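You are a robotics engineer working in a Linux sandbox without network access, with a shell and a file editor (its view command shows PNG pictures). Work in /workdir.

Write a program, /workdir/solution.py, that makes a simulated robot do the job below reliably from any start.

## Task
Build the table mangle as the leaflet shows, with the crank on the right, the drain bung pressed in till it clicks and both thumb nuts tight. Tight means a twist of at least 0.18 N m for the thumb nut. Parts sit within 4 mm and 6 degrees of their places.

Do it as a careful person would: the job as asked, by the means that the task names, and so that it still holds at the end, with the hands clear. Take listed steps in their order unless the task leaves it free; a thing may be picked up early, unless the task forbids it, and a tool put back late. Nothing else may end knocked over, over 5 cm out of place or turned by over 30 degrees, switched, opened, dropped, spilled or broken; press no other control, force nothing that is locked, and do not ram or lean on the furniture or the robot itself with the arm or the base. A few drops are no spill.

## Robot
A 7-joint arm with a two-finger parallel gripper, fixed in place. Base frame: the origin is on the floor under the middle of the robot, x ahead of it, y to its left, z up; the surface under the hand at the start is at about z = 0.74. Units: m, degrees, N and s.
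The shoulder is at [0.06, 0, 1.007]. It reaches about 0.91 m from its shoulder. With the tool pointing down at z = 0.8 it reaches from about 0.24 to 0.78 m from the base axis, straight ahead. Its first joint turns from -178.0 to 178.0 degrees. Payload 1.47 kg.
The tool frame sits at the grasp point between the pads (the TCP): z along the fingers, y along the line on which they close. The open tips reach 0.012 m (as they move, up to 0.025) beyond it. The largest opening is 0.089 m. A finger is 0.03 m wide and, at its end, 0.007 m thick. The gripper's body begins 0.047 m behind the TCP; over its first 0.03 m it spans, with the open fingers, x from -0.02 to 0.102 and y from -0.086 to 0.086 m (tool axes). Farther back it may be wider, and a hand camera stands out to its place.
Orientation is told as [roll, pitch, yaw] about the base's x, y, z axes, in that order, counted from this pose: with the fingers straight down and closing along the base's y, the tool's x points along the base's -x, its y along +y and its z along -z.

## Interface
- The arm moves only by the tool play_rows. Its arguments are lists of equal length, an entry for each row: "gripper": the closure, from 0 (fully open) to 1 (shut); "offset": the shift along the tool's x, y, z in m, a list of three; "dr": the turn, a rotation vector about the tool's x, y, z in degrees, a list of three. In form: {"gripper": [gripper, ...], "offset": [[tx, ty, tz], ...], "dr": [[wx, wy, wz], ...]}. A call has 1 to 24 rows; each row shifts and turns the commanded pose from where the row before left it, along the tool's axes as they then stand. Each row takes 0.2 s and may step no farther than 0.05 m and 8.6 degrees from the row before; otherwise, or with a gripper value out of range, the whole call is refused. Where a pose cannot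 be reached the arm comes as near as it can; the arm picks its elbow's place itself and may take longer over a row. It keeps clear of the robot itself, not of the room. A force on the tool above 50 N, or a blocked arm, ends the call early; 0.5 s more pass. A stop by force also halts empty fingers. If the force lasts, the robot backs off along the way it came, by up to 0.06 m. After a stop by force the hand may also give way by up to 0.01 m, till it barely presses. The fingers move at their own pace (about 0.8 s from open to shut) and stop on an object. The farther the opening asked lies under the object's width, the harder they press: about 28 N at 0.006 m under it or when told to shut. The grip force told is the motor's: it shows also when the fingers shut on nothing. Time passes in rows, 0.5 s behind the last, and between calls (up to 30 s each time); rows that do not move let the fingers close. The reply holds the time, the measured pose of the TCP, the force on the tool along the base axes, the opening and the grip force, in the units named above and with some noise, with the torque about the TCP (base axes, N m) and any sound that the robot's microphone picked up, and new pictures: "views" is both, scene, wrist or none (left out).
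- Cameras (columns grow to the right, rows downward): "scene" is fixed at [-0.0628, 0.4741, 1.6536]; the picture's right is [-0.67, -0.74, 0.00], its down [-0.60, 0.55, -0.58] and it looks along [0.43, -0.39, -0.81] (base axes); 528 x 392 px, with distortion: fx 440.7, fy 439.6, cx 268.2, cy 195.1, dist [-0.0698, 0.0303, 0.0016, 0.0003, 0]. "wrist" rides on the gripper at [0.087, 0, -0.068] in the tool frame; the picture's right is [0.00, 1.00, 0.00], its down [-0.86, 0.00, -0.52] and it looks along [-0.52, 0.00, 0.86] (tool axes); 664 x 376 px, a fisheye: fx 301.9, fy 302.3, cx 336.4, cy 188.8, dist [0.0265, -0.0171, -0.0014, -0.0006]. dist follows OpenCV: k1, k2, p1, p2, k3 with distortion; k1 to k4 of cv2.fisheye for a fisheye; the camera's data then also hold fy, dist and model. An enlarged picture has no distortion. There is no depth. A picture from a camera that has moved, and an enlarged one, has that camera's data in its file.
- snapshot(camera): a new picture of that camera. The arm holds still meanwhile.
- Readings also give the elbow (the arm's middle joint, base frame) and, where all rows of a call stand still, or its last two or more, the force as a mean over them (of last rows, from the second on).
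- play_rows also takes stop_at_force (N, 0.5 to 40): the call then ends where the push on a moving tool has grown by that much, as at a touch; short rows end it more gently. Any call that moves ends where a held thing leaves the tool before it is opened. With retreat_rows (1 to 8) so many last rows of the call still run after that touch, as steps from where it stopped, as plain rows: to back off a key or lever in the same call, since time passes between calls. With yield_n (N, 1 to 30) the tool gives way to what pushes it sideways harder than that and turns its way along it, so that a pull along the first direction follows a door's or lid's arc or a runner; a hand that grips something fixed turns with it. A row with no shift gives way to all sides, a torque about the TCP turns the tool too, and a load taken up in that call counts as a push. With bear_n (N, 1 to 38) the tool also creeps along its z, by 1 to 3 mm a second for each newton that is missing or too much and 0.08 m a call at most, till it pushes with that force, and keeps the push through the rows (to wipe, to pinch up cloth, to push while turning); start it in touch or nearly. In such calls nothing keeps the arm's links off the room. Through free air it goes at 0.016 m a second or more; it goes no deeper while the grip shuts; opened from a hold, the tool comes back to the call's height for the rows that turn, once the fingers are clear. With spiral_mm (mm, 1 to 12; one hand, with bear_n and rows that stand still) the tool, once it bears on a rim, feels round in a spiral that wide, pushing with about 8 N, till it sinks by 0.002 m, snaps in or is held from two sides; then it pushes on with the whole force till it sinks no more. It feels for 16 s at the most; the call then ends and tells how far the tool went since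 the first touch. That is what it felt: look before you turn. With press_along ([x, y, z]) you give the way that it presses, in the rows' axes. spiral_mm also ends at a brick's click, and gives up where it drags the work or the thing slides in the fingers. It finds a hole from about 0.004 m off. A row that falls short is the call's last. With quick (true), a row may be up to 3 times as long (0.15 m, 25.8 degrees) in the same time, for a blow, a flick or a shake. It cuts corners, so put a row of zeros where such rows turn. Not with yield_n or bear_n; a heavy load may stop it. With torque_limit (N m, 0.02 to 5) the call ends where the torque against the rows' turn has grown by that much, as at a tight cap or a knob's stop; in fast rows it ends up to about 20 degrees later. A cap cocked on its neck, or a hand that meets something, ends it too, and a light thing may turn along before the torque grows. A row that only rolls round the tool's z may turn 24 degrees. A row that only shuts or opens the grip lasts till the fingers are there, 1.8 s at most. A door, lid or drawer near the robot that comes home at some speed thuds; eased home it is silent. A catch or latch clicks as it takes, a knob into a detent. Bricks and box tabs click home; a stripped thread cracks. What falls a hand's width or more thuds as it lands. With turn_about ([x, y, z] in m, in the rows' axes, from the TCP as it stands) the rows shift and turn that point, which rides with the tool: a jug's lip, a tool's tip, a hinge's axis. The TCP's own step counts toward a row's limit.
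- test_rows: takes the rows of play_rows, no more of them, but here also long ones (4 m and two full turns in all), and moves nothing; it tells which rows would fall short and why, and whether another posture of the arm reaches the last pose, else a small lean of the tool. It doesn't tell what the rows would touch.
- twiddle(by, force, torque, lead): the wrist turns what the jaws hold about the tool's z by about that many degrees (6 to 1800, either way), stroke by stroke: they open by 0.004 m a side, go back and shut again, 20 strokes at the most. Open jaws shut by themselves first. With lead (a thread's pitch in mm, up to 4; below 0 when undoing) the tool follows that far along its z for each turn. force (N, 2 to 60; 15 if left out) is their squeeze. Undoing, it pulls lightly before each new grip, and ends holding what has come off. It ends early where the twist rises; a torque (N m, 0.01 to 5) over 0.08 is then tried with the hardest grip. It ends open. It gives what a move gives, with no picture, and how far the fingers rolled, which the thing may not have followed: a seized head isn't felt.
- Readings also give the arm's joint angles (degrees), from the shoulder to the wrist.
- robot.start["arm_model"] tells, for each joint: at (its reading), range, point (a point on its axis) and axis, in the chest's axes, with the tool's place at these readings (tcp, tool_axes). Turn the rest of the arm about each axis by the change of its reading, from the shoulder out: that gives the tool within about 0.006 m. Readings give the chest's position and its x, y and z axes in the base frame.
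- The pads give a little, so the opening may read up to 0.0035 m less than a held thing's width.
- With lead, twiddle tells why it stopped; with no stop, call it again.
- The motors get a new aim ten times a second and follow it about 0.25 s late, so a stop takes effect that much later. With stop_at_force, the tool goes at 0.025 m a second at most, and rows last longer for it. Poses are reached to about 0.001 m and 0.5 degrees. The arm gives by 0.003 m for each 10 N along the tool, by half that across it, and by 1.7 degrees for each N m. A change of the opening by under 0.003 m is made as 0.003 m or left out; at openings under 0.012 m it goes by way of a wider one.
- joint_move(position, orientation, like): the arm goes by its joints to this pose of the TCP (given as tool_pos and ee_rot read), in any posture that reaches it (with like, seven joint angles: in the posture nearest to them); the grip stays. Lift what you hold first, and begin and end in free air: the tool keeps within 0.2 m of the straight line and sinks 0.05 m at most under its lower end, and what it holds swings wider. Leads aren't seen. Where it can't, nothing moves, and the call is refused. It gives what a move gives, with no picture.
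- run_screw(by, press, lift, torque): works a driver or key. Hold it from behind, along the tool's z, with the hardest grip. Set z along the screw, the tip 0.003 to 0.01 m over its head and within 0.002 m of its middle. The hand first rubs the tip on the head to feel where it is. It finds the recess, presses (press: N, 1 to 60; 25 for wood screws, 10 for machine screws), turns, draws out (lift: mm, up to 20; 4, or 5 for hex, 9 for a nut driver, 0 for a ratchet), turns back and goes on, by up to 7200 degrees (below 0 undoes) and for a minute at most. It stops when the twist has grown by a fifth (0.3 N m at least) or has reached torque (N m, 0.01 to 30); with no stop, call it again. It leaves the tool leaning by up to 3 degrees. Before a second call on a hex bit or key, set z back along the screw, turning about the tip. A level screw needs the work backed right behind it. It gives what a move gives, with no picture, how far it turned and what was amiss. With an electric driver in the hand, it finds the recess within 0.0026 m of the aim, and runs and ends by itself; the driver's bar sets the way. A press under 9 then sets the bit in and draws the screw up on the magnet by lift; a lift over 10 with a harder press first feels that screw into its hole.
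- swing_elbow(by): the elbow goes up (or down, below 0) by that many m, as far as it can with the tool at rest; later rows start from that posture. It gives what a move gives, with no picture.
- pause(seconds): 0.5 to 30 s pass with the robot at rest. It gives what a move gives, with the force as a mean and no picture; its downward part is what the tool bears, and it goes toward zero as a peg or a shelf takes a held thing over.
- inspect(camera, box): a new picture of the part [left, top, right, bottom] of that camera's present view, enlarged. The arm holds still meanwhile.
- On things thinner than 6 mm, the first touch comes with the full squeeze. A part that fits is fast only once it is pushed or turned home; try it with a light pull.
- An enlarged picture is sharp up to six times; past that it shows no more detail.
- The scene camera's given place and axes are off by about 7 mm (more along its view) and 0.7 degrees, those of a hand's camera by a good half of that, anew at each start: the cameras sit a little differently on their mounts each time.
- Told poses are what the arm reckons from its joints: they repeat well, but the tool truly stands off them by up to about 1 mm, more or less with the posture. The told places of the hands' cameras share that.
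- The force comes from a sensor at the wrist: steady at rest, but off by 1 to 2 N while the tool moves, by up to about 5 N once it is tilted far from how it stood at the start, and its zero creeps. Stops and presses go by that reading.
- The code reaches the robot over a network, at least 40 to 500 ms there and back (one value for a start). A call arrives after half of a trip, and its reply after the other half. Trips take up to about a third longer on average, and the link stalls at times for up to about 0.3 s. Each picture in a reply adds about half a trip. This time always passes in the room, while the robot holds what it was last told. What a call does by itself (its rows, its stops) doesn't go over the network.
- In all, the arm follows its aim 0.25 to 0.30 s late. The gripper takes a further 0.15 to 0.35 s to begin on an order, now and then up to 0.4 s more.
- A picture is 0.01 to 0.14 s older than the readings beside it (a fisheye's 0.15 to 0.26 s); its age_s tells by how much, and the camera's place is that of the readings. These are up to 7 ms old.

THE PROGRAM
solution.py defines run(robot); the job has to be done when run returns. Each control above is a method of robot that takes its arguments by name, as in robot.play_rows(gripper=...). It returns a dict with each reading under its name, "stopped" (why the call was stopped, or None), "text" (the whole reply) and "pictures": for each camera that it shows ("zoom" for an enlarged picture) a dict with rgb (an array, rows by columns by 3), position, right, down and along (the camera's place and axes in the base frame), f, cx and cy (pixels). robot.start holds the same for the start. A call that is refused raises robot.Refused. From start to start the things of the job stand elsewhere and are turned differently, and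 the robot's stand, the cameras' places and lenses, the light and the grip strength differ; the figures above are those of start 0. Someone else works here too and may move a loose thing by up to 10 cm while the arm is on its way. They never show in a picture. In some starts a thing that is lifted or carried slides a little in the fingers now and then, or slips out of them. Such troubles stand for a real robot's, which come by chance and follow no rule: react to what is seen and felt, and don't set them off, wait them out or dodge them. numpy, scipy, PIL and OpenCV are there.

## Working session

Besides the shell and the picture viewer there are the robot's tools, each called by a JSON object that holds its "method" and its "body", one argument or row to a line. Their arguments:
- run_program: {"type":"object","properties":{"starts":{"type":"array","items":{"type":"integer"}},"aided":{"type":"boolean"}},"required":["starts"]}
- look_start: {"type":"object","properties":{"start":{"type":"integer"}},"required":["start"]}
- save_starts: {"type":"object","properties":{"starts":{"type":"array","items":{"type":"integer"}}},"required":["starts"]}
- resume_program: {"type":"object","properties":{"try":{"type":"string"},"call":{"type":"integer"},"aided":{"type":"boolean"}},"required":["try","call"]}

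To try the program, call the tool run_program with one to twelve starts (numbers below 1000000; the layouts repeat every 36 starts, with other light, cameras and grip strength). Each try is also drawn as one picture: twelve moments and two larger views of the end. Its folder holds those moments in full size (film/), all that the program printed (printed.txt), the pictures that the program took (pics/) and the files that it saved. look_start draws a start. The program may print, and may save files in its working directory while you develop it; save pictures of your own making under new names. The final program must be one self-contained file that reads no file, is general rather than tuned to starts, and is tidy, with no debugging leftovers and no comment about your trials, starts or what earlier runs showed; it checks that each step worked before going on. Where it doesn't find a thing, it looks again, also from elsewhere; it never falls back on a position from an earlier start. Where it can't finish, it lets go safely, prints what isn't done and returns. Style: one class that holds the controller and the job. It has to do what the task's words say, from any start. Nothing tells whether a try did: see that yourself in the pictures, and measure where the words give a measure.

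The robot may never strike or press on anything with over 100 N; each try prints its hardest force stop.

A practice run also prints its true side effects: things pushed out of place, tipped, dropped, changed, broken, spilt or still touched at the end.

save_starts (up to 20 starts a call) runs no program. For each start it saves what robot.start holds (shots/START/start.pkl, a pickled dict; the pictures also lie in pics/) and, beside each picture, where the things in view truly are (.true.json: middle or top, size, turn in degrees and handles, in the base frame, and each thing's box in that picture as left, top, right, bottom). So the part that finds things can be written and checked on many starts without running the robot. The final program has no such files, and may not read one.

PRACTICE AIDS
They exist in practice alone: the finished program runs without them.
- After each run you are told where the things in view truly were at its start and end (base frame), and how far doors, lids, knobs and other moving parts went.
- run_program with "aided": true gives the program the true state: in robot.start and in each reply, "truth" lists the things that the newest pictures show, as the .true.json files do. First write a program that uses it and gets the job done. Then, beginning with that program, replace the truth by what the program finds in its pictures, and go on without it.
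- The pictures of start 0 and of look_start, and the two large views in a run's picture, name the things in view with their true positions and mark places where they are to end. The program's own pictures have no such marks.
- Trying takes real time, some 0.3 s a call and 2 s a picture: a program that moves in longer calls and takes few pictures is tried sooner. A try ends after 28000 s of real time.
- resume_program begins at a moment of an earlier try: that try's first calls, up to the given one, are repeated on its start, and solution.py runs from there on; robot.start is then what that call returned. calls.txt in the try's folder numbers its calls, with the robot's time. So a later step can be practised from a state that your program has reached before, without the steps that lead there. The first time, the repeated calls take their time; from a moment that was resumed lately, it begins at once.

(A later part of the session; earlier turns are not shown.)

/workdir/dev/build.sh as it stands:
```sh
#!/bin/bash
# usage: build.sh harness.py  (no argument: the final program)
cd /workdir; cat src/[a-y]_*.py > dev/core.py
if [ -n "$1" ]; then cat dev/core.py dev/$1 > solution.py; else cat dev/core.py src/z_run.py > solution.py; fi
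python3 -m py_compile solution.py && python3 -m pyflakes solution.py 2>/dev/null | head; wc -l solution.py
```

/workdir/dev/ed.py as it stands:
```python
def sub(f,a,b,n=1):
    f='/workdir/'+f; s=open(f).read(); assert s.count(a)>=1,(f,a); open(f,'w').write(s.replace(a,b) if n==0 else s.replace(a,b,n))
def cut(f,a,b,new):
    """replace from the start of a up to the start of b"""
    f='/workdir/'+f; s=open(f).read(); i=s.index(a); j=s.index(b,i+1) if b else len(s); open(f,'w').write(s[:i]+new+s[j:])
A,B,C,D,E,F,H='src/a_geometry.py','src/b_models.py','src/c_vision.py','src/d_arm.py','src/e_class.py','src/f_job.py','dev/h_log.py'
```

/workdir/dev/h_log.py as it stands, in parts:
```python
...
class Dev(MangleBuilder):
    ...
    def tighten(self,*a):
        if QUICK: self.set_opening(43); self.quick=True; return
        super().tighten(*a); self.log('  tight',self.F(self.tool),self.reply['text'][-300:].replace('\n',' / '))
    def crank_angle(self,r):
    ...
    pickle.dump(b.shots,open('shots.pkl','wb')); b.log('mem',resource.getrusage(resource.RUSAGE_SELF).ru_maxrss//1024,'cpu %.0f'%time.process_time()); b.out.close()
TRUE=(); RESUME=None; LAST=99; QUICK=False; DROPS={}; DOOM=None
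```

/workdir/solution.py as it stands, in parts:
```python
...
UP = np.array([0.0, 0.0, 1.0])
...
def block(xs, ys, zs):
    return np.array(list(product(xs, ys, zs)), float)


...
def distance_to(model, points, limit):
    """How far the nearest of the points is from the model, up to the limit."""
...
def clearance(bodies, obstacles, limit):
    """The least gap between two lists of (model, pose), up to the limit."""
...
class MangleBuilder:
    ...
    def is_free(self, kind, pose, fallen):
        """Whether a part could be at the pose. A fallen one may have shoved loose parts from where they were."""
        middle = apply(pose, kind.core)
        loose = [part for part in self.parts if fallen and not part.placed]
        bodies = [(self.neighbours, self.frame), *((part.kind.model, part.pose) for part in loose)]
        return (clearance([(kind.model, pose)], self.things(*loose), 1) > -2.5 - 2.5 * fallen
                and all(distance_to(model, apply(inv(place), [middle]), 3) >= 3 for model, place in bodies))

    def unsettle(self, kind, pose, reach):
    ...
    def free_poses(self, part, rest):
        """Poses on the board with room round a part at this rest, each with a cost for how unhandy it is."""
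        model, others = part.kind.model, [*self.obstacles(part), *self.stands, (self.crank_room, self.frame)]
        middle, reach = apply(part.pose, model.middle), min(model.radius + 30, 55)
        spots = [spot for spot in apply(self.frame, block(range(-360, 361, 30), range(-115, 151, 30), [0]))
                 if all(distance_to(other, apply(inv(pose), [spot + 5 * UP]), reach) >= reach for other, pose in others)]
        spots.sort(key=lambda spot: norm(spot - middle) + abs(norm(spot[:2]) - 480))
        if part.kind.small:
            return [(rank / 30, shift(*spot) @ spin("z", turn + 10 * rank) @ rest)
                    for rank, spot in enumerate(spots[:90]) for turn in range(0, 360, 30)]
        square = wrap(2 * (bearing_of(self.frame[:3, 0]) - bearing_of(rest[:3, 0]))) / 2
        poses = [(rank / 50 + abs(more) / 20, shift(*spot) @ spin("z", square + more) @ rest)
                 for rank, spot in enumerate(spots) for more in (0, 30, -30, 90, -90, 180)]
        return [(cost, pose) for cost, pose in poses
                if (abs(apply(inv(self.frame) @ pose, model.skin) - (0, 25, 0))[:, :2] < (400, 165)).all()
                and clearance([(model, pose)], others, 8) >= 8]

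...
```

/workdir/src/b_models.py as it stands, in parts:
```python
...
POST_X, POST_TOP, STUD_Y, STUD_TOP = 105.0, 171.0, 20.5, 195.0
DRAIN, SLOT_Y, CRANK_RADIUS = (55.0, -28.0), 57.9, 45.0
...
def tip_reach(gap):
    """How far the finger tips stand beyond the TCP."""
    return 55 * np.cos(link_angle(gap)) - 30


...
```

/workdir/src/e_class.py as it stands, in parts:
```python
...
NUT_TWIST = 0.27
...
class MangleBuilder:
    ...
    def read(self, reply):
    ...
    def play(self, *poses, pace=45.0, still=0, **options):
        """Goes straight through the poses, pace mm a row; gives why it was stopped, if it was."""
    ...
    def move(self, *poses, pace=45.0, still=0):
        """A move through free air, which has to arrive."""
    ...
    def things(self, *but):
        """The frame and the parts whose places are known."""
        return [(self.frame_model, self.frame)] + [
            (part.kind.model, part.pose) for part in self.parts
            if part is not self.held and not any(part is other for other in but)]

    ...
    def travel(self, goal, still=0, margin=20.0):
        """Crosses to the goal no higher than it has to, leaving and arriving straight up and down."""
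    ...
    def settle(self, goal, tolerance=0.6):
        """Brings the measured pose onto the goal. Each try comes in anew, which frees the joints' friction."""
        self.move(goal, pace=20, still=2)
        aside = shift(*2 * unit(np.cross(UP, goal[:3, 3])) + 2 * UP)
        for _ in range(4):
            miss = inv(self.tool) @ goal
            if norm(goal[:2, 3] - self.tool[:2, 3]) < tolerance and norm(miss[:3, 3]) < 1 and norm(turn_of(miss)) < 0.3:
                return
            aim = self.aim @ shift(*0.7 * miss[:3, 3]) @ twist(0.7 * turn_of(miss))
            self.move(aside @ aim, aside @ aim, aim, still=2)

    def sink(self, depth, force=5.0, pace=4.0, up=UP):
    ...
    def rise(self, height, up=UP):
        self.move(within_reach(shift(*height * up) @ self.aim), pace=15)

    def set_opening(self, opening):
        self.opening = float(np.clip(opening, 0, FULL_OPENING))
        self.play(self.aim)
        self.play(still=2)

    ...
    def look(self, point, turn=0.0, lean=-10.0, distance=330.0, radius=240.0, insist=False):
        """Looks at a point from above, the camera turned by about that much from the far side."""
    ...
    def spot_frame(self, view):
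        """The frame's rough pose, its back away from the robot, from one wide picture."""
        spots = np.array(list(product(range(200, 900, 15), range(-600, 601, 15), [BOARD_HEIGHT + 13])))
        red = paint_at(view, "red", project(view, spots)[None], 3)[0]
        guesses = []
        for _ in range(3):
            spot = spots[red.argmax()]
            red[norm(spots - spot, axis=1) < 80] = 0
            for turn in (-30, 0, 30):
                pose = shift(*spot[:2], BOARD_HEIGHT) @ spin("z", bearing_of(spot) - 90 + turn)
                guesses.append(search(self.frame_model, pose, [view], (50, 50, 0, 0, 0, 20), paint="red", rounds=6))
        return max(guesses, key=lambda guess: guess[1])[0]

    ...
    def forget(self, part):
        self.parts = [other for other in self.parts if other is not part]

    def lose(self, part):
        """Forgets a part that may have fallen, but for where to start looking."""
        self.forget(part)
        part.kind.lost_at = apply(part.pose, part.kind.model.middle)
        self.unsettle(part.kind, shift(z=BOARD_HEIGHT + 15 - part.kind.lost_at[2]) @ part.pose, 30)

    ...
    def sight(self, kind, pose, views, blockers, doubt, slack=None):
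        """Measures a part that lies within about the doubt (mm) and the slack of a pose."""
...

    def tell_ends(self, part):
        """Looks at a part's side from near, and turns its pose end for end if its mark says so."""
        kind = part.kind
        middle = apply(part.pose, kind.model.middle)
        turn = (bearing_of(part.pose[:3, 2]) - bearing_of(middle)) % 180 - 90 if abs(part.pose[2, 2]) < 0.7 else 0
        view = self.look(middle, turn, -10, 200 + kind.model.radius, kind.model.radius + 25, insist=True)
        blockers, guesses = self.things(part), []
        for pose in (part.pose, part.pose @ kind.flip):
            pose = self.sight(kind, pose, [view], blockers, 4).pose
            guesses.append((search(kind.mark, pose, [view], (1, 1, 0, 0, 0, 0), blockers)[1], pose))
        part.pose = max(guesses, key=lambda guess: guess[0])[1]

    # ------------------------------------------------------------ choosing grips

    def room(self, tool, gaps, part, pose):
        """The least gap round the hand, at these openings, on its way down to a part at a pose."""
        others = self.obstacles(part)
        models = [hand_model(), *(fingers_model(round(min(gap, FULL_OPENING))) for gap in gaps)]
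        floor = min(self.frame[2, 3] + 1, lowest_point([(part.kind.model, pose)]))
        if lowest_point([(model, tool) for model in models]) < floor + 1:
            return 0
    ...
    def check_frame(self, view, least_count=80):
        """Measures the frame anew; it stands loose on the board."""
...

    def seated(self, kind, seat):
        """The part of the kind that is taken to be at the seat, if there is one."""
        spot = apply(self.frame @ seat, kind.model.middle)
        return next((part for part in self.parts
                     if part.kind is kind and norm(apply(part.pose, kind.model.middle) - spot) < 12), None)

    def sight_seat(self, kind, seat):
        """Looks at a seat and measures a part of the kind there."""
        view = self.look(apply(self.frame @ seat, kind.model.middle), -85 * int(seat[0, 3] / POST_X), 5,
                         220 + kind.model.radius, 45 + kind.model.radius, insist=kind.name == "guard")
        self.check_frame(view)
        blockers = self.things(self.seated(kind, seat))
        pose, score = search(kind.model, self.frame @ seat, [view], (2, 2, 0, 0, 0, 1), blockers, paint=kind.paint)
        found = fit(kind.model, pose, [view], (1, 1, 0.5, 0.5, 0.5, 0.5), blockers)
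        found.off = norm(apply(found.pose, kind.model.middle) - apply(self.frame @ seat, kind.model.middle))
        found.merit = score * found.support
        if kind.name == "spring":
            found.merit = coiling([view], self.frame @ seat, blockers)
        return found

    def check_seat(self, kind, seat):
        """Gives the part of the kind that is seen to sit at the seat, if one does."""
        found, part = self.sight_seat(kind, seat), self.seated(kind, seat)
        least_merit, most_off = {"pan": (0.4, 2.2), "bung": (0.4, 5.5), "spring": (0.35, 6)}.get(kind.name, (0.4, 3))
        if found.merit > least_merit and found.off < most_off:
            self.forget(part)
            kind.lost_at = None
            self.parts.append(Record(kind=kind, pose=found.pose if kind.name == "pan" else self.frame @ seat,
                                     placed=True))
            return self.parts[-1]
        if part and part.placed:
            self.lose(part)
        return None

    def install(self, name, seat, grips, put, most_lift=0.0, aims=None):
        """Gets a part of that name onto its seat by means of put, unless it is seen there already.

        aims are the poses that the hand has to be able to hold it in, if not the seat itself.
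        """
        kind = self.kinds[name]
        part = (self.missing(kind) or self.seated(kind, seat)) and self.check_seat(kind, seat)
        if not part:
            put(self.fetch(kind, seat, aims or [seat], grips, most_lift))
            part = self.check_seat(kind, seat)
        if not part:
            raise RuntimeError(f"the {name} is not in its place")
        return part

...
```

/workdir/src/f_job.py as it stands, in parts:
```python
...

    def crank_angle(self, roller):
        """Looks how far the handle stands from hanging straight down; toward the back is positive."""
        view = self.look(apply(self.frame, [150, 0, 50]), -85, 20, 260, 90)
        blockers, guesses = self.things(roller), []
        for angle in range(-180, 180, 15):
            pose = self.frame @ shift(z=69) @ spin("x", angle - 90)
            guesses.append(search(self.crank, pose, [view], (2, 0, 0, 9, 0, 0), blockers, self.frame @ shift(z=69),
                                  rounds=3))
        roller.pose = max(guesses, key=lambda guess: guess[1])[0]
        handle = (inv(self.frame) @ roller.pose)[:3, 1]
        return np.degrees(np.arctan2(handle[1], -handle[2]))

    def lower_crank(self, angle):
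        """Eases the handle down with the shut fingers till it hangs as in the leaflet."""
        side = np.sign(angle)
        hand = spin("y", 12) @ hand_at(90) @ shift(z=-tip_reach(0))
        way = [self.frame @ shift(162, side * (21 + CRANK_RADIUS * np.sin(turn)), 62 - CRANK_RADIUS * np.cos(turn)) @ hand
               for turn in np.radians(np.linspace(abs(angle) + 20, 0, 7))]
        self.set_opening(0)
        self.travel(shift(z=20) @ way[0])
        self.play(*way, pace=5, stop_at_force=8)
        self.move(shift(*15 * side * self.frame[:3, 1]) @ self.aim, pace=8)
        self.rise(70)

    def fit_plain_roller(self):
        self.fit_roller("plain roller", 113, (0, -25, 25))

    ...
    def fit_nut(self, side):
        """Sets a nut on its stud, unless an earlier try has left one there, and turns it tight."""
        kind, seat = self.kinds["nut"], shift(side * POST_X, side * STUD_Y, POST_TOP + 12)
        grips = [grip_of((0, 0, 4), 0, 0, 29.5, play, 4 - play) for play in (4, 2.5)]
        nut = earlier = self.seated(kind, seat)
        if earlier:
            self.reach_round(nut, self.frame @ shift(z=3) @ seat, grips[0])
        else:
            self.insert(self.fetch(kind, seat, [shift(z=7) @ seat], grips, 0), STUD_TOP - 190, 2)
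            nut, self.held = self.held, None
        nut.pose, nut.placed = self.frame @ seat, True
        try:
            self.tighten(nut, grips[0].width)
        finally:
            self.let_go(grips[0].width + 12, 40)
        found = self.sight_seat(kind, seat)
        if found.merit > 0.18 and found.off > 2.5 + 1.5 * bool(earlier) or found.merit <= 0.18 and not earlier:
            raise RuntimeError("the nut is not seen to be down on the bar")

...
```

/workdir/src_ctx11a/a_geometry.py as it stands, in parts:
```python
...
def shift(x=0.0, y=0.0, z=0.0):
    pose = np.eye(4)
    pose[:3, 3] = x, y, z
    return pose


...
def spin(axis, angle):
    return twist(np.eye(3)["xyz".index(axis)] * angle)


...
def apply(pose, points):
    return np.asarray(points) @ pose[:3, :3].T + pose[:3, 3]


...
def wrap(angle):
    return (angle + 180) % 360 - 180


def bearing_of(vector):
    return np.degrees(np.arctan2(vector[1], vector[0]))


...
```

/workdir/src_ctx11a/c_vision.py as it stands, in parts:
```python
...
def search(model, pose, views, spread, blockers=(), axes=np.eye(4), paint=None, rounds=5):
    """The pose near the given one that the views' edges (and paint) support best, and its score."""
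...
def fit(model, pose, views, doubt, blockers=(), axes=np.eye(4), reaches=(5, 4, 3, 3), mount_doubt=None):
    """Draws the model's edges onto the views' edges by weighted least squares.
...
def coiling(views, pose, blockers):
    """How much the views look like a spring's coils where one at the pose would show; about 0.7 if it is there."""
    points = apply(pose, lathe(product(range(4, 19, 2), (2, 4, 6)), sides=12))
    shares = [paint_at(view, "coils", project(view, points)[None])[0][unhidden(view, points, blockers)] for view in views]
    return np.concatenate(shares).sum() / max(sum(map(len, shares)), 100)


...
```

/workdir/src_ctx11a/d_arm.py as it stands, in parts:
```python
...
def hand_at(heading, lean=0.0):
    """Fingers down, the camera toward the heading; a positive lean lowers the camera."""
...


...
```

```bash
cd /workdir; python3 - <<'EOF'
exec(open('dev/ed.py').read())
cut(E,"    def tell_ends(self","    # ------------------------------------------------------------ choosing grips",'''    def tell_ends(self, part):
        """Looks at a part's side from near till its mark shows, and turns its pose end for end if that says so."""
        kind = part.kind
        middle = apply(part.pose, kind.model.middle)
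        turn = (bearing_of(part.pose[:3, 2]) - bearing_of(middle)) % 180 - 90 if abs(part.pose[2, 2]) < 0.7 else 0
        blockers, guesses = self.things(part), []
        for more in (0, 70, -70):
            view = self.look(middle, wrap(turn + more), -10, 200 + kind.model.radius, kind.model.radius + 25, True)
            for pose in (part.pose, part.pose @ kind.flip):
                pose = self.sight(kind, pose, [view], blockers, 4).pose
                guesses.append((search(kind.mark, pose, [view], (1, 1, 0, 0, 0, 0), blockers)[1], pose))
            score, part.pose = max(guesses, key=lambda guess: guess[0])
            if score > 0.4:
                return

''')
cut(E,"    def seated(self","    def install(self",'''    def seated(self, kind, seat):
        """The part of the kind that is taken to be at the seat, if there is one."""
        spot = apply(self.frame @ seat, kind.core)
        return next((part for part in self.parts
                     if part.kind is kind and norm(apply(part.pose, kind.core) - spot) < 12), None)

    def sight_seat(self, kind, seat):
        """Looks at a seat and measures a part of the kind there. A crank may point any way."""
        view = self.look(apply(self.frame @ seat, kind.model.middle), -85 * int(seat[0, 3] / POST_X), 5,
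                         220 + kind.model.radius, 45 + kind.model.radius, insist=kind.name == "guard")
        self.check_frame(view)
        place, blockers = self.frame @ seat, self.things(self.seated(kind, seat))
        guesses = [search(kind.model, place @ spin("x", roll), [view], (2, 2, 0, 0, 0, 1), blockers, paint=kind.paint)
                   for roll in range(0, 360, 12 if kind.name == "crank roller" else 360)]
        pose, score = max(guesses, key=lambda guess: guess[1])
        found = fit(kind.model, pose, [view], (1, 1, 0.5, 0.5, 0.5, 0.5), blockers)
        found.off, found.merit = norm(apply(found.pose - place, kind.core)), score * found.support
        if kind.name == "spring":
            found.merit = coiling([view], place, blockers)
        if kind.name == "pan":
            found.merit = min(found.merit, search(kind.mark, found.pose, [view], (1, 1, 0, 0, 0, 0), blockers)[1])
        return found

    def check_seat(self, kind, seat):
        """Gives the part of the kind that is seen to sit at the seat, if one does."""
        found, part = self.sight_seat(kind, seat), self.seated(kind, seat)
        least_merit, most_off = {"pan": (0.4, 2.2), "bung": (0.4, 5.5), "spring": (0.35, 6)}.get(kind.name, (0.4, 3))
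        if found.merit > least_merit and found.off < most_off:
            self.forget(part)
            kind.lost_at = None
            self.parts.append(Record(kind=kind, pose=found.pose if kind.name == "pan" else self.frame @ seat,
                                     placed=True))
            return self.parts[-1]
        if part and part.placed:
            self.lose(part)
        return None

''')
cut(F,"        for _ in range(3):\n            angle","    def crank_angle",'''        for _ in range(4):
            angle = self.crank_angle(roller)
            if abs(angle) < 4:
                return
            self.lower_crank(angle)

''')
cut(F,"    def lower_crank","    def fit_plain_roller",'''    def lower_crank(self, angle):
        """Eases the handle down with the shut fingers till it hangs as in the leaflet; from the top, outward first."""
        side = np.sign(angle)
        aside, last = (21, 0) if abs(angle) < 115 else (-21, 110)
        hand = spin("y", 12) @ hand_at(90) @ shift(z=-tip_reach(0))
        way = [self.frame @ shift(162, side * (aside + CRANK_RADIUS * np.sin(turn)), 62 - CRANK_RADIUS * np.cos(turn))
               @ hand for turn in np.radians(np.linspace(abs(angle) + 20, last, 7))]
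        self.set_opening(0)
        self.travel(shift(z=20) @ way[0])
        self.play(*way, pace=5, stop_at_force=8)
        self.move(shift(*0.7 * aside * side * self.frame[:3, 1]) @ self.aim, pace=8)
        self.rise(70)

''')
EOF
grep -n "def apply" -A3 src/a_geometry.py;  grep -B8 -A45 "SLIP bearing" runs/041_start62/log.txt | cut -c1-200 | grep -v "   frame\|   sink" | head -70
```

```text
42:def apply(pose, points):
43-    return np.asarray(points) @ pose[:3, :3].T + pose[:3, 3]
44-
45-
  310    carried 16.2 s 233 mm top 31
  328   FORGET bearing [30.0 -115.0 0.0 | 0.0 0.0 75.0] pic 36 merit 1.29 firm 0.97
  328     match bearing 0.89 sup 0.82 n 2197 [30.1 -115.1 0.8 | -0.0 -0.0 -105.4] pics [34, 35, 36]
  342   plan cost 8.1 lift 64.0 take [30.1 -115.1 0.8 | 0.0 0.0 74.6] grip [-0.0 0.0 40.8 | 127.3 127.3 0.0] 2.0s
  359   picked pic 38 merit 1.24 firm 0.98 moved [0.2 0.7 0.3 | 0.0 0.0 0.5] gap 25.2 F [-0.3  0.2 -0.8] grip 24.2
  362   FORCED
  365   SLIP bearing after 7.3 s, 142 mm [44.3 -92.1 137.3 | 0.1 -0.2 60.1] call 162
  365   FORGET bearing [44.3 -92.1 137.3 | 0.1 -0.2 60.1] pic 38 merit 1.24 firm 0.98
  365 SAY Trouble: the bearing slipped out of the fingers. pic 38 call 162
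  379   seat bearing pic 39 merit 0.02 sup 0.14 n 493 off 4.7 [104.2 4.6 50.5 | -0.2 -0.1 -1.2]
  400     match bearing 0.97 sup 0.90 n 2136 [30.9 -111.0 0.1 | 0.0 0.0 74.9] pics [40, 41, 42, 43]
  400   stock () {'fallen': True} ['bearing[30.9 -111.0 0.1 | 0.0 0.0 74.9]'] missing [] 12.4s
  424   FORGET bearing [30.9 -111.0 0.1 | 0.0 0.0 74.9] pic 46 merit 0.92 firm 0.86
  424     match bearing 0.96 sup 0.85 n 2199 [31.1 -111.4 0.4 | -0.0 -0.0 -105.6] pics [44, 45, 46]
  438   plan cost 8.9 lift 64.0 take [31.1 -111.4 0.4 | 0.0 0.0 74.4] grip [-0.0 0.0 40.8 | 127.3 127.3 0.0] 2.3s
  454   picked pic 48 merit 1.19 firm 0.96 moved [0.5 0.4 0.5 | 0.0 0.0 0.3] gap 25.2 F [-0.4  0.2 -1. ] grip 22.4
  456    ROBOT heard: thud / stopped in row 8: the held thing left the tool; the commanded pose is now the measured one [72.8 -48.7 248.9 | -86.6 -157.8 0.4] [-5.7, -1.8, 49.9, 113.1, 1.6, 68.2, -33.8
  456   SLIP bearing after 3.5 s, 222 mm [72.6 -48.6 207.9 | -0.3 0.1 32.5] call 195
  456   FORGET bearing [72.6 -48.6 207.9 | -0.3 0.1 32.5] pic 48 merit 1.19 firm 0.96
  456 SAY Trouble: the bearing slipped out of the fingers. pic 48 call 195
  458    ROBOT heard: thud [73.0 -48.8 289.2 | -86.5 -157.7 0.3] [-5.5, -3.1, 49.1, 107.5, 2.5, 74.7, -34.5]
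  469   seat bearing pic 49 merit 0.01 sup 0.13 n 549 off 4.2 [105.2 4.1 50.1 | -0.5 -0.1 -0.2]
  491     match bearing 0.87 sup 0.89 n 1220 [-104.8 0.2 50.7 | 0.6 -0.5 -179.3] pics [50, 51, 52, 53]
  491   stock () {'fallen': True} ['bearing[-104.8 0.2 50.7 | 0.6 -0.5 -179.3]'] missing [] 35.3s
  535   FORGET bearing [-104.8 0.2 50.7 | 0.6 -0.5 -179.3] pic 56 merit 0.84 firm 0.88
  535     match bearing 0.49 sup 0.65 n 1096 [-104.7 0.0 50.8 | 0.0 0.0 179.3] pics [54, 55, 56]
  547   plan None 0.7s
  547   move aside [-104.7 0.0 50.8 | 0.0 0.0 179.3] -> None 10.1s
  547   PUSH aside [-104.7 0.0 50.8 | 0.0 0.0 179.3] None 0.5s
  547   FORGET bearing [-104.7 0.0 50.8 | 0.0 0.0 179.3] pic 57 merit 1.22 firm 0.92
  547 SAY Trouble: the hand has no room to get at the bearing. pic 57 call 219
  571   seat bearing pic 58 merit 0.02 sup 0.17 n 512 off 6.0 [104.2 5.9 50.1 | -0.1 -0.1 -0.2]
  599     match bearing 0.93 sup 0.93 n 1285 [-105.4 0.4 50.5 | -2.3 -0.3 -179.6] pics [59, 60, 61, 62]
  599   stock () {'fallen': True} ['bearing[-105.4 0.4 50.5 | -2.3 -0.3 -179.6]'] missing [] 24.5s
  634   FORGET bearing [-105.4 0.4 50.5 | -2.3 -0.3 -179.6] pic 65 merit 0.22 firm 0.78
  634     match bearing 0.41 sup 0.67 n 1189 [-104.5 0.3 51.4 | 0.0 0.0 -0.0] pics [63, 64, 65]
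  647   plan None 0.6s
  647   move aside [-104.5 0.3 51.4 | 0.0 0.0 -0.0] -> None 9.9s
  647   PUSH aside [-104.5 0.3 51.4 | 0.0 0.0 -0.0] None 0.5s
  647   FORGET bearing [-104.5 0.3 51.4 | 0.0 0.0 -0.0] pic 66 merit 1.24 firm 0.89
  647 SAY Trouble: the hand has no room to get at the bearing. pic 66 call 244
  670   seat bearing pic 67 merit 0.01 sup 0.15 n 479 off 3.6 [101.4 -0.6 50.1 | -0.0 0.2 -0.3]
  696   stock () {'fallen': True} [] missing ['bearing'] 56.0s
  737   stock () {} [] missing ['bearing'] 1.8s
  752   stock () {} [] missing ['bearing'] 0.4s
  752     match bearing 0.73 sup 0.84 n 1179 [-104.4 0.2 51.2 | -0.4 -0.3 1.2] pics [70, 71, 72, 73, 74, 75, 76, 77]
  752   stock () {'fallen': True} ['bearing[-104.4 0.2 51.2 | -0.4 -0.3 1.2]'] missing [] 57.5s
  795   FORGET bearing [-104.4 0.2 51.2 | -0.4 -0.3 1.2] pic 80 merit -0.20 firm 0.21
  795     match bearing 0.59 sup 0.89 n 1138 [-104.4 0.3 51.2 | -0.0 -0.0 -179.5] pics [78, 79, 80]
  807   plan None 0.9s
  807   move aside [-104.4 0.3 51.2 | -0.0 -0.0 -179.5] -> None 16.3s
  807   PUSH aside [-104.4 0.3 51.2 | -0.0 -0.0 -179.5] None 1.0s
  807   FORGET bearing [-104.4 0.3 51.2 | -0.0 -0.0 -179.5] pic 81 merit 1.24 firm 0.93
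  807 SAY Trouble: the hand has no room to get at the bearing. pic 81 call 281
  831   seat bearing pic 82 merit 0.00 sup 0.14 n 543 off 3.3 [107.9 1.8 50.0 | 0.1 -0.5 -0.7]
  858   stock () {'fallen': True} [] missing ['bearing'] 57.9s
  899   stock () {} [] missing ['bearing'] 1.0s
  913   stock () {} [] missing ['bearing'] 0.1s
  913     match bearing 0.83 sup 0.87 n 1370 [-104.8 -0.1 51.1 | -0.5 0.3 0.9] pics [85, 86, 87, 88, 89, 90, 91, 92]
```

```bash
cd /workdir; python3 - <<'EOF'
exec(open('dev/ed.py').read())
sub(F,'''        if found.merit > 0.18 and found.off > 2.5 + 1.5 * bool(earlier) or found.merit <= 0.18 and not earlier:
''','''        if not earlier and (found.merit < 0.18 or found.off > 2.5):
''')
sub(E,'''        return (clearance([(kind.model, pose)], self.things(*loose), 1) > -2.5 - 2.5 * fallen
''','''        return (clearance([(kind.model, pose)], self.things(*loose), 1) > -2.5 - 2.5 * fallen
                and not self.seated(kind, inv(self.frame) @ pose)
''')
sub(E,'''        spots = [spot for spot in apply(self.frame, block(range(-360, 361, 30), range(-115, 151, 30), [0]))
                 if all(distance_to(other, apply(inv(pose), [spot + 5 * UP]), reach) >= reach for other, pose in others)]
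        spots.sort(key=lambda spot: norm(spot - middle) + abs(norm(spot[:2]) - 480))
''','''        spots = [spot for spot in apply(self.frame, block(range(-360, 361, 30), range(-115, 151, 30), [0]))
                 if all(distance_to(other, apply(inv(pose), [spot + 5 * UP]), reach) >= reach for other, pose in others)]
        spots.sort(key=lambda spot: norm(spot - middle) + abs(norm(spot[:2]) - 480)
                   - 3 * min(apply(inv(self.frame), spot)[1] + 55, 0))
''')
sub(E,'''        """Poses on the board with room round a part at this rest, each with a cost for how unhandy it is."""''',
'''        """Poses on the board with room round a part at this rest, each with a cost; the front edge is shunned."""''')
s=open('dev/h_log.py').read()
s=s.replace("TRUE=(); RESUME=None; LAST=99; QUICK=False; DROPS={}; DOOM=None","TRUE=(); RESUME=None; LAST=99; QUICK=False; DROPS={}; DOOM=None\nimport os\nif os.path.exists('/workdir/dev/opts.py'): exec(open('/workdir/dev/opts.py').read())")
open('dev/h_log.py','w').write(s)
EOF
echo "QUICK=False; DROPS={'*':0.25,'guard':0.4}" > dev/opts.py; dev/build.sh h_log.py; nproc; tail -3 solution.py
```

```text
2178 solution.py
2
TRUE=(); RESUME=None; LAST=99; QUICK=False; DROPS={}; DOOM=None
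import os
if os.path.exists('/workdir/dev/opts.py'): exec(open('/workdir/dev/opts.py').read())
```

```bash
cd /workdir; python3 - <<'EOF'
exec(open('dev/ed.py').read())
sub(H,'''        super().tighten(*a);''','''        if not self.attempt and self.rng.random()<DROPS.get('twiddle',0):
            self.read(self.robot.twiddle(by=900, force=15, torque=NUT_TWIST, lead=1.0)); self.aim, self.opening = self.tool, self.gap
            raise RuntimeError('FORCED twiddle')
        super().tighten(*a);''')
EOF
echo "QUICK=False; DROPS={'*':0.25,'guard':0.4,'twiddle':0.25}" > dev/opts.py; dev/build.sh h_log.py
```

```text
2181 solution.py
```

{"method": "run_program", "body": {
  "starts": [69,70,71,72,73,74,75,76]
}}

```text
start 69: the program ran to its end; ended at 2636 s after 908 calls; force stops 0; side effects: none; picture: runs/044_start69/film.png
truly, at the start (base frame, m): drip pan middle [0.364, 0.301, 0.759], turned -92.0 degrees; crank roller middle [0.319, -0.272, 0.771], turned 0.0 degrees; plain roller middle [0.45, 0.25, 0.776], turned 0.0 degrees; bronze bearing middle [0.409, -0.214, 0.762], turned 37.0 degrees; pressure block middle [0.415, -0.338, 0.765], turned -179.0 degrees; pressure spring middle [0.508, -0.228, 0.76], turned 135.0 degrees; bronze bearing middle [0.425, -0.26, 0.762], turned -90.0 degrees; pressure block middle [0.415, -0.383, 0.765], turned -167.0 degrees; pressure spring middle [0.477, -0.3, 0.76], turned 152.0 degrees; top bar middle [0.53, 0.255, 0.763], turned -90.0 degrees; splash guard middle [0.565, -0.29, 0.779], turned -90.0 degrees; thumb nut middle [0.524, -0.333, 0.757], turned -117.0 degrees; thumb nut middle [0.469, -0.366, 0.757], turned 47.0 degrees; drain bung middle [0.308, 0.009, 0.757], turned 176.0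 degrees; mangle frame middle [0.414, -0.02, 0.846], turned -90.0 degrees; mangle board middle [0.43, -0.02, 0.751], turned -90.0 degrees
truly, at the end (base frame, m): drip pan middle [0.41, -0.021, 0.773], turned -90.0 degrees; crank roller middle [0.407, -0.048, 0.803], turned 180.0 degrees; plain roller middle [0.411, -0.022, 0.861], turned 0.0 degrees; bronze bearing middle [0.41, 0.085, 0.812], turned 90.0 degrees; pressure block middle [0.41, -0.125, 0.889], turned -90.0 degrees; bronze bearing middle [0.41, -0.125, 0.812], turned -90.0 degrees; pressure block middle [0.41, 0.085, 0.889], turned -90.0 degrees; pressure spring middle [0.41, 0.085, 0.907], turned 156.0 degrees; top bar middle [0.41, -0.02, 0.926], turned -90.0 degrees; splash guard middle [0.538, -0.074, 0.751], turned -90.0 degrees; thumb nut middle [0.431, -0.125, 0.94], turned -127.0 degrees; thumb nut middle [0.39, 0.085, 0.94], turned 28.0 degrees; drain bung middle [0.381, -0.075, 0.776], turned 18.0 degrees; mangle frame middle [0.414, -0.02, 0.846], turned -90.0 degrees; mangle board middle [0.43, -0.02, 0.751], turned -90.0 degrees; mangle leaflet middle [0.675, -0.02, 0.883], turned -90.0 degrees
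Stopped: a step went wrong too often. Not done: the splash guard.

start 70: the program ran to its end; ended at 1332 s after 516 calls; force stops 0; side effects: none; picture: runs/044_start70/film.png
truly, at the start (base frame, m): drip pan middle [0.007, 0.601, 0.759], turned -45.0 degrees; crank roller middle [0.382, 0.21, 0.771], turned 45.0 degrees; plain roller middle [0.106, 0.672, 0.776], turned 45.0 degrees; bronze bearing middle [0.457, 0.412, 0.762], turned 82.0 degrees; pressure block middle [0.491, 0.251, 0.765], turned -45.0 degrees; pressure spring middle [0.451, 0.356, 0.76], turned 62.0 degrees; bronze bearing middle [0.476, 0.298, 0.762], turned -159.0 degrees; pressure block middle [0.545, 0.209, 0.765], turned 128.0 degrees; pressure spring middle [0.502, 0.331, 0.76], turned -5.0 degrees; top bar middle [0.159, 0.732, 0.763], turned -45.0 degrees; splash guard middle [0.569, 0.371, 0.779], turned -45.0 degrees; thumb nut middle [0.436, 0.261, 0.757], turned 26.0 degrees; thumb nut middle [0.583, 0.258, 0.757], turned -45.0 degrees; drain bung middle [0.117, 0.456, 0.757], turned 119.0 degrees; mangle frame middle [0.272, 0.455, 0.846], turned -45.0 degrees; mangle leaflet middle [0.456, 0.64, 0.883], turned -45.0 degrees
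truly, at the end (base frame, m): drip pan middle [0.27, 0.452, 0.773], turned -45.0 degrees; crank roller middle [0.287, 0.433, 0.803], turned -135.0 degrees; plain roller middle [0.268, 0.453, 0.862], turned 45.0 degrees; bronze bearing middle [0.194, 0.527, 0.812], turned 135.0 degrees; pressure block middle [0.343, 0.378, 0.889], turned -45.0 degrees; pressure spring middle [0.344, 0.379, 0.907], turned 66.0 degrees; bronze bearing middle [0.343, 0.378, 0.812], turned -45.0 degrees; pressure block middle [0.194, 0.527, 0.889], turned 135.0 degrees; pressure spring middle [0.195, 0.528, 0.907], turned 7.0 degrees; top bar middle [0.27, 0.453, 0.926], turned -45.0 degrees; splash guard middle [0.31, 0.493, 0.793], turned -45.0 degrees; thumb nut middle [0.18, 0.512, 0.94], turned 34.0 degrees; thumb nut middle [0.358, 0.393, 0.94], turned -62.0 degrees; drain bung middle [0.289, 0.394, 0.776], turned -27.0 degrees; mangle frame middle [0.272, 0.455, 0.846], turned -45.0 degrees; mangle board middle [0.283, 0.467, 0.751], turned -45.0 degrees
The mangle is built.

start 71: the program ran to its end; ended at 1508 s after 611 calls; force stops 0; side effects: none; picture: runs/044_start71/film.png
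truly, at the start (base frame, m): drip pan middle [0.43, 0.32, 0.759], turned -90.0 degrees; crank roller middle [0.419, -0.222, 0.771], turned 0.0 degrees; plain roller middle [0.55, 0.3, 0.776], turned 0.0 degrees; bronze bearing middle [0.525, -0.15, 0.762], turned -90.0 degrees; pressure block middle [0.525, -0.27, 0.765], turned -90.0 degrees; pressure spring middle [0.574, -0.147, 0.76], turned 156.0 degrees; bronze bearing middle [0.547, -0.326, 0.762], turned -102.0 degrees; pressure block middle [0.496, -0.332, 0.765], turned -58.0 degrees; pressure spring middle [0.595, -0.21, 0.76], turned -90.0 degrees; top bar middle [0.63, 0.305, 0.763], turned -90.0 degrees; splash guard middle [0.665, -0.24, 0.779], turned -90.0 degrees; thumb nut middle [0.585, -0.253, 0.757], turned -132.0 degrees; thumb nut middle [0.614, -0.302, 0.757], turned 95.0 degrees; drain bung middle [0.395, 0.072, 0.757], turned 174.0 degrees; mangle frame middle [0.514, 0.03, 0.846], turned -90.0 degrees; orange t-shirt middle [0.521, 0.576, 0.777], its own corners (two of the hem, then the upper outer ends) [[0.525, 0.497, 0.746], [0.517, 0.569, 0.746], [0.619, 0.625, 0.746], [0.444, 0.521, 0.746]], the middle of its top edge [0.544, 0.66, 0.75], 20% lying open
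truly, at the end (base frame, m): drip pan middle [0.511, 0.03, 0.773], turned -90.0 degrees; crank roller middle [0.507, 0.003, 0.803], turned 180.0 degrees; plain roller middle [0.511, 0.029, 0.861], turned 0.0 degrees; bronze bearing middle [0.51, -0.075, 0.812], turned -90.0 degrees; pressure block middle [0.51, -0.075, 0.889], turned -90.0 degrees; pressure spring middle [0.51, 0.135, 0.907], turned -123.0 degrees; bronze bearing middle [0.51, 0.135, 0.812], turned -90.0 degrees; pressure block middle [0.51, 0.134, 0.889], turned -90.0 degrees; pressure spring middle [0.511, -0.075, 0.907], turned -85.0 degrees; top bar middle [0.509, 0.03, 0.926], turned -90.0 degrees; splash guard middle [0.568, 0.03, 0.793], turned -90.0 degrees; thumb nut middle [0.49, 0.135, 0.94], turned -151.0 degrees; thumb nut middle [0.531, -0.075, 0.94], turned -138.0 degrees; drain bung middle [0.483, -0.026, 0.776], turned 19.0 degrees; mangle frame middle [0.514, 0.03, 0.846], turned -90.0 degrees; mangle board middle [0.53, 0.03, 0.751], turned -90.0 degrees
The mangle is built.

start 72: the program ran to its end; ended at 2327 s after 935 calls; force stops 0; side effects: none; picture: runs/044_start72/film.png
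truly, at the start (base frame, m): drip pan middle [0.33, 0.32, 0.759], turned -90.0 degrees; crank roller middle [0.319, -0.222, 0.771], turned 0.0 degrees; plain roller middle [0.45, 0.3, 0.776], turned -7.0 degrees; bronze bearing middle [0.425, -0.15, 0.762], turned -90.0 degrees; pressure block middle [0.522, -0.268, 0.765], turned 176.0 degrees; pressure spring middle [0.516, -0.139, 0.76], turned 144.0 degrees; bronze bearing middle [0.435, -0.227, 0.762], turned 41.0 degrees; pressure block middle [0.397, -0.294, 0.765], turned 174.0 degrees; pressure spring middle [0.385, -0.229, 0.76], turned 107.0 degrees; top bar middle [0.53, 0.305, 0.763], turned -90.0 degrees; splash guard middle [0.565, -0.24, 0.779], turned -90.0 degrees; thumb nut middle [0.514, -0.201, 0.757], turned 12.0 degrees; thumb nut middle [0.495, -0.33, 0.757], turned -90.0 degrees; drain bung middle [0.3, 0.092, 0.757], turned 50.0 degrees; mangle frame middle [0.414, 0.03, 0.846], turned -90.0 degrees; mangle board middle [0.43, 0.03, 0.751], turned -90.0 degrees
truly, at the end (base frame, m): drip pan middle [0.409, 0.029, 0.773], turned -90.0 degrees; crank roller middle [0.408, 0.004, 0.803], turned 180.0 degrees; plain roller middle [0.41, 0.03, 0.862], turned -180.0 degrees; bronze bearing middle [0.41, -0.075, 0.812], turned -90.0 degrees; pressure block middle [0.41, -0.075, 0.889], turned -90.0 degrees; pressure spring middle [0.411, -0.074, 0.907], turned -168.0 degrees; top bar middle [0.41, 0.029, 0.926], turned -90.0 degrees; splash guard middle [0.377, -0.318, 0.751], turned -74.0 degrees; thumb nut middle [0.39, 0.135, 0.94], turned -9.0 degrees; thumb nut middle [0.431, -0.075, 0.94], turned -167.0 degrees; drain bung middle [0.382, -0.026, 0.776], turned 41.0 degrees; mangle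 frame middle [0.414, 0.03, 0.846], turned -90.0 degrees; mangle board middle [0.43, 0.03, 0.751], turned -90.0 degrees; mangle leaflet middle [0.675, 0.03, 0.883], turned -90.0 degrees
Stopped: a step went wrong too often. Not done: the splash guard.

start 73: the program ran to its end; ended at 1820 s after 717 calls; force stops 0; side effects: none; picture: runs/044_start73/film.png
truly, at the start (base frame, m): drip pan middle [0.33, 0.37, 0.759], turned -90.0 degrees; crank roller middle [0.319, -0.172, 0.771], turned 0.0 degrees; plain roller middle [0.45, 0.35, 0.776], turned 0.0 degrees; bronze bearing middle [0.425, -0.1, 0.762], turned -90.0 degrees; pressure block middle [0.474, -0.148, 0.765], turned -63.0 degrees; pressure spring middle [0.465, -0.078, 0.76], turned 48.0 degrees; bronze bearing middle [0.444, -0.205, 0.762], turned 23.0 degrees; pressure block middle [0.425, -0.28, 0.765], turned -90.0 degrees; pressure spring middle [0.53, -0.153, 0.76], turned 39.0 degrees; top bar middle [0.53, 0.355, 0.763], turned -90.0 degrees; splash guard middle [0.565, -0.19, 0.779], turned -90.0 degrees; thumb nut middle [0.495, -0.22, 0.757], turned -90.0 degrees; thumb nut middle [0.495, -0.28, 0.757], turned -90.0 degrees; drain bung middle [0.275, 0.101, 0.757], turned 126.0 degrees; mangle frame middle [0.414, 0.08, 0.846], turned -90.0 degrees; mangle board middle [0.43, 0.08, 0.751], turned -90.0 degrees
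truly, at the end (base frame, m): drip pan middle [0.411, 0.079, 0.773], turned -90.0 degrees; crank roller middle [0.41, 0.054, 0.803], turned 180.0 degrees; plain roller middle [0.41, 0.079, 0.862], turned -180.0 degrees; bronze bearing middle [0.41, -0.025, 0.812], turned -90.0 degrees; pressure block middle [0.41, 0.185, 0.889], turned -90.0 degrees; pressure spring middle [0.409, 0.185, 0.907], turned 151.0 degrees; bronze bearing middle [0.411, 0.185, 0.812], turned 90.0 degrees; pressure block middle [0.41, -0.025, 0.889], turned -90.0 degrees; pressure spring middle [0.409, -0.025, 0.907], turned 30.0 degrees; top bar middle [0.41, 0.079, 0.926], turned -90.0 degrees; splash guard middle [0.468, 0.079, 0.793], turned -90.0 degrees; thumb nut middle [0.431, -0.025, 0.94], turned -104.0 degrees; thumb nut middle [0.39, 0.185, 0.94], turned -99.0 degrees; drain bung middle [0.383, 0.024, 0.776], turned 35.0 degrees; mangle frame middle [0.414, 0.08, 0.846], turned -90.0 degrees; mangle board middle [0.43, 0.08, 0.751], turned -90.0 degrees
The mangle is built.

start 74: the program ran to its end; ended at 3003 s after 1200 calls; force stops 0; side effects: none; picture: runs/044_start74/film.png
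truly, at the start (base frame, m): drip pan middle [0.43, 0.32, 0.759], turned -90.0 degrees; crank roller middle [0.419, -0.222, 0.771], turned 0.0 degrees; plain roller middle [0.55, 0.3, 0.776], turned 0.0 degrees; bronze bearing middle [0.525, -0.15, 0.762], turned -90.0 degrees; pressure block middle [0.506, -0.264, 0.765], turned 18.0 degrees; pressure spring middle [0.606, -0.121, 0.76], turned 151.0 degrees; bronze bearing middle [0.57, -0.189, 0.762], turned -96.0 degrees; pressure block middle [0.512, -0.327, 0.765], turned 11.0 degrees; pressure spring middle [0.61, -0.196, 0.76], turned 77.0 degrees; top bar middle [0.649, 0.32, 0.763], turned 88.0 degrees; splash guard middle [0.665, -0.24, 0.779], turned -90.0 degrees; thumb nut middle [0.57, -0.288, 0.757], turned 140.0 degrees; thumb nut middle [0.629, -0.319, 0.757], turned 159.0 degrees; drain bung middle [0.379, 0.048, 0.757], turned -171.0 degrees
truly, at the end (base frame, m): drip pan middle [0.511, 0.03, 0.773], turned -90.0 degrees; crank roller middle [0.506, 0.005, 0.803], turned 180.0 degrees; plain roller middle [0.511, 0.03, 0.861], turned 0.0 degrees; bronze bearing middle [0.51, -0.075, 0.812], turned -90.0 degrees; pressure block middle [0.51, -0.075, 0.889], turned -90.0 degrees; bronze bearing middle [0.51, 0.135, 0.812], turned -90.0 degrees; pressure block middle [0.51, 0.135, 0.889], turned 90.0 degrees; top bar middle [0.51, 0.03, 0.926], turned 90.0 degrees; splash guard middle [0.642, 0.159, 0.751], turned -95.0 degrees; thumb nut middle [0.53, -0.075, 0.94], turned 86.0 degrees; thumb nut middle [0.49, 0.135, 0.94], turned 123.0 degrees; drain bung middle [0.483, -0.025, 0.776], turned 57.0 degrees; mangle frame middle [0.514, 0.03, 0.846], turned -90.0 degrees; mangle board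 middle [0.53, 0.03, 0.751], turned -90.0 degrees
Stopped: a step went wrong too often. Not done: the splash guard.

start 75: the program ran to its end; ended at 1645 s after 659 calls; force stops 0; side effects: none; picture: runs/044_start75/film.png
truly, at the start (base frame, m): drip pan middle [0.035, 0.481, 0.759], turned 128.0 degrees; crank roller middle [0.418, 0.104, 0.771], turned 45.0 degrees; plain roller middle [0.141, 0.566, 0.776], turned 45.0 degrees; bronze bearing middle [0.502, 0.338, 0.762], turned -51.0 degrees; pressure block middle [0.527, 0.145, 0.765], turned -45.0 degrees; pressure spring middle [0.502, 0.25, 0.76], turned -3.0 degrees; bronze bearing middle [0.566, 0.11, 0.762], turned -66.0 degrees; pressure block middle [0.599, 0.148, 0.765], turned 41.0 degrees; pressure spring middle [0.542, 0.074, 0.76], turned -47.0 degrees; top bar middle [0.229, 0.598, 0.763], turned 138.0 degrees; splash guard middle [0.605, 0.265, 0.779], turned -45.0 degrees; thumb nut middle [0.581, 0.233, 0.757], turned 13.0 degrees; thumb nut middle [0.634, 0.189, 0.757], turned -34.0 degrees; drain bung middle [0.104, 0.345, 0.757], turned 91.0 degrees; mangle frame middle [0.307, 0.349, 0.846], turned -45.0 degrees; mangle board middle [0.318, 0.361, 0.751], turned -45.0 degrees
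truly, at the end (base frame, m): drip pan middle [0.304, 0.348, 0.773], turned -45.0 degrees; crank roller middle [0.321, 0.325, 0.803], turned -135.0 degrees; plain roller middle [0.303, 0.348, 0.861], turned 45.0 degrees; bronze bearing middle [0.378, 0.272, 0.812], turned -45.0 degrees; pressure block middle [0.23, 0.421, 0.889], turned -45.0 degrees; pressure spring middle [0.378, 0.272, 0.907], turned 20.0 degrees; bronze bearing middle [0.23, 0.42, 0.812], turned -45.0 degrees; pressure block middle [0.378, 0.272, 0.889], turned 135.0 degrees; pressure spring middle [0.229, 0.419, 0.907], turned -16.0 degrees; top bar middle [0.304, 0.347, 0.926], turned 135.0 degrees; splash guard middle [0.346, 0.388, 0.793], turned -45.0 degrees; thumb nut middle [0.215, 0.406, 0.94], turned -8.0 degrees; thumb nut middle [0.393, 0.287, 0.94], turned -63.0 degrees; drain bung middle [0.323, 0.29, 0.776], turned 64.0 degrees; mangle frame middle [0.307, 0.349, 0.846], turned -45.0 degrees; mangle board middle [0.318, 0.361, 0.751], turned -45.0 degrees
The mangle is built.

start 76: the program ran to its end; ended at 1893 s after 759 calls; force stops 0; side effects: none; picture: runs/044_start76/film.png
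truly, at the start (base frame, m): drip pan middle [0.526, -0.055, 0.759], turned 47.0 degrees; crank roller middle [0.14, -0.453, 0.771], turned -45.0 degrees; plain roller middle [0.601, -0.177, 0.776], turned -45.0 degrees; bronze bearing middle [0.285, -0.48, 0.762], turned -2.0 degrees; pressure block middle [0.151, -0.547, 0.765], turned -33.0 degrees; pressure spring middle [0.355, -0.539, 0.76], turned 76.0 degrees; bronze bearing middle [0.274, -0.574, 0.762], turned 44.0 degrees; pressure block middle [0.115, -0.582, 0.765], turned 131.0 degrees; pressure spring middle [0.305, -0.598, 0.76], turned 110.0 degrees; top bar middle [0.661, -0.23, 0.763], turned -135.0 degrees; splash guard middle [0.301, -0.64, 0.779], turned -135.0 degrees; thumb nut middle [0.203, -0.583, 0.757], turned -171.0 degrees; thumb nut middle [0.187, -0.654, 0.757], turned -135.0 degrees; drain bung middle [0.396, -0.143, 0.757], turned 98.0 degrees; mangle frame middle [0.385, -0.342, 0.846], turned -135.0 degrees
truly, at the end (base frame, m): drip pan middle [0.383, -0.34, 0.773], turned -135.0 degrees; crank roller middle [0.362, -0.355, 0.803], turned 135.0 degrees; plain roller middle [0.382, -0.34, 0.861], turned -45.0 degrees; bronze bearing middle [0.307, -0.414, 0.812], turned 45.0 degrees; pressure block middle [0.456, -0.266, 0.889], turned 45.0 degrees; pressure spring middle [0.456, -0.266, 0.907], turned 118.0 degrees; bronze bearing middle [0.456, -0.265, 0.812], turned 45.0 degrees; pressure block middle [0.308, -0.414, 0.889], turned -135.0 degrees; pressure spring middle [0.308, -0.414, 0.907], turned -157.0 degrees; top bar middle [0.382, -0.339, 0.926], turned -135.0 degrees; splash guard middle [0.423, -0.381, 0.793], turned -135.0 degrees; thumb nut middle [0.442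, -0.251, 0.94], turned 175.0 degrees; thumb nut middle [0.322, -0.428, 0.94], turned -157.0 degrees; drain bung middle [0.324, -0.359, 0.776], turned -27.0 degrees; mangle frame middle [0.385, -0.342, 0.846], turned -135.0 degrees; mangle board middle [0.396, -0.354, 0.751], turned -135.0 degrees
The mangle is built.
```

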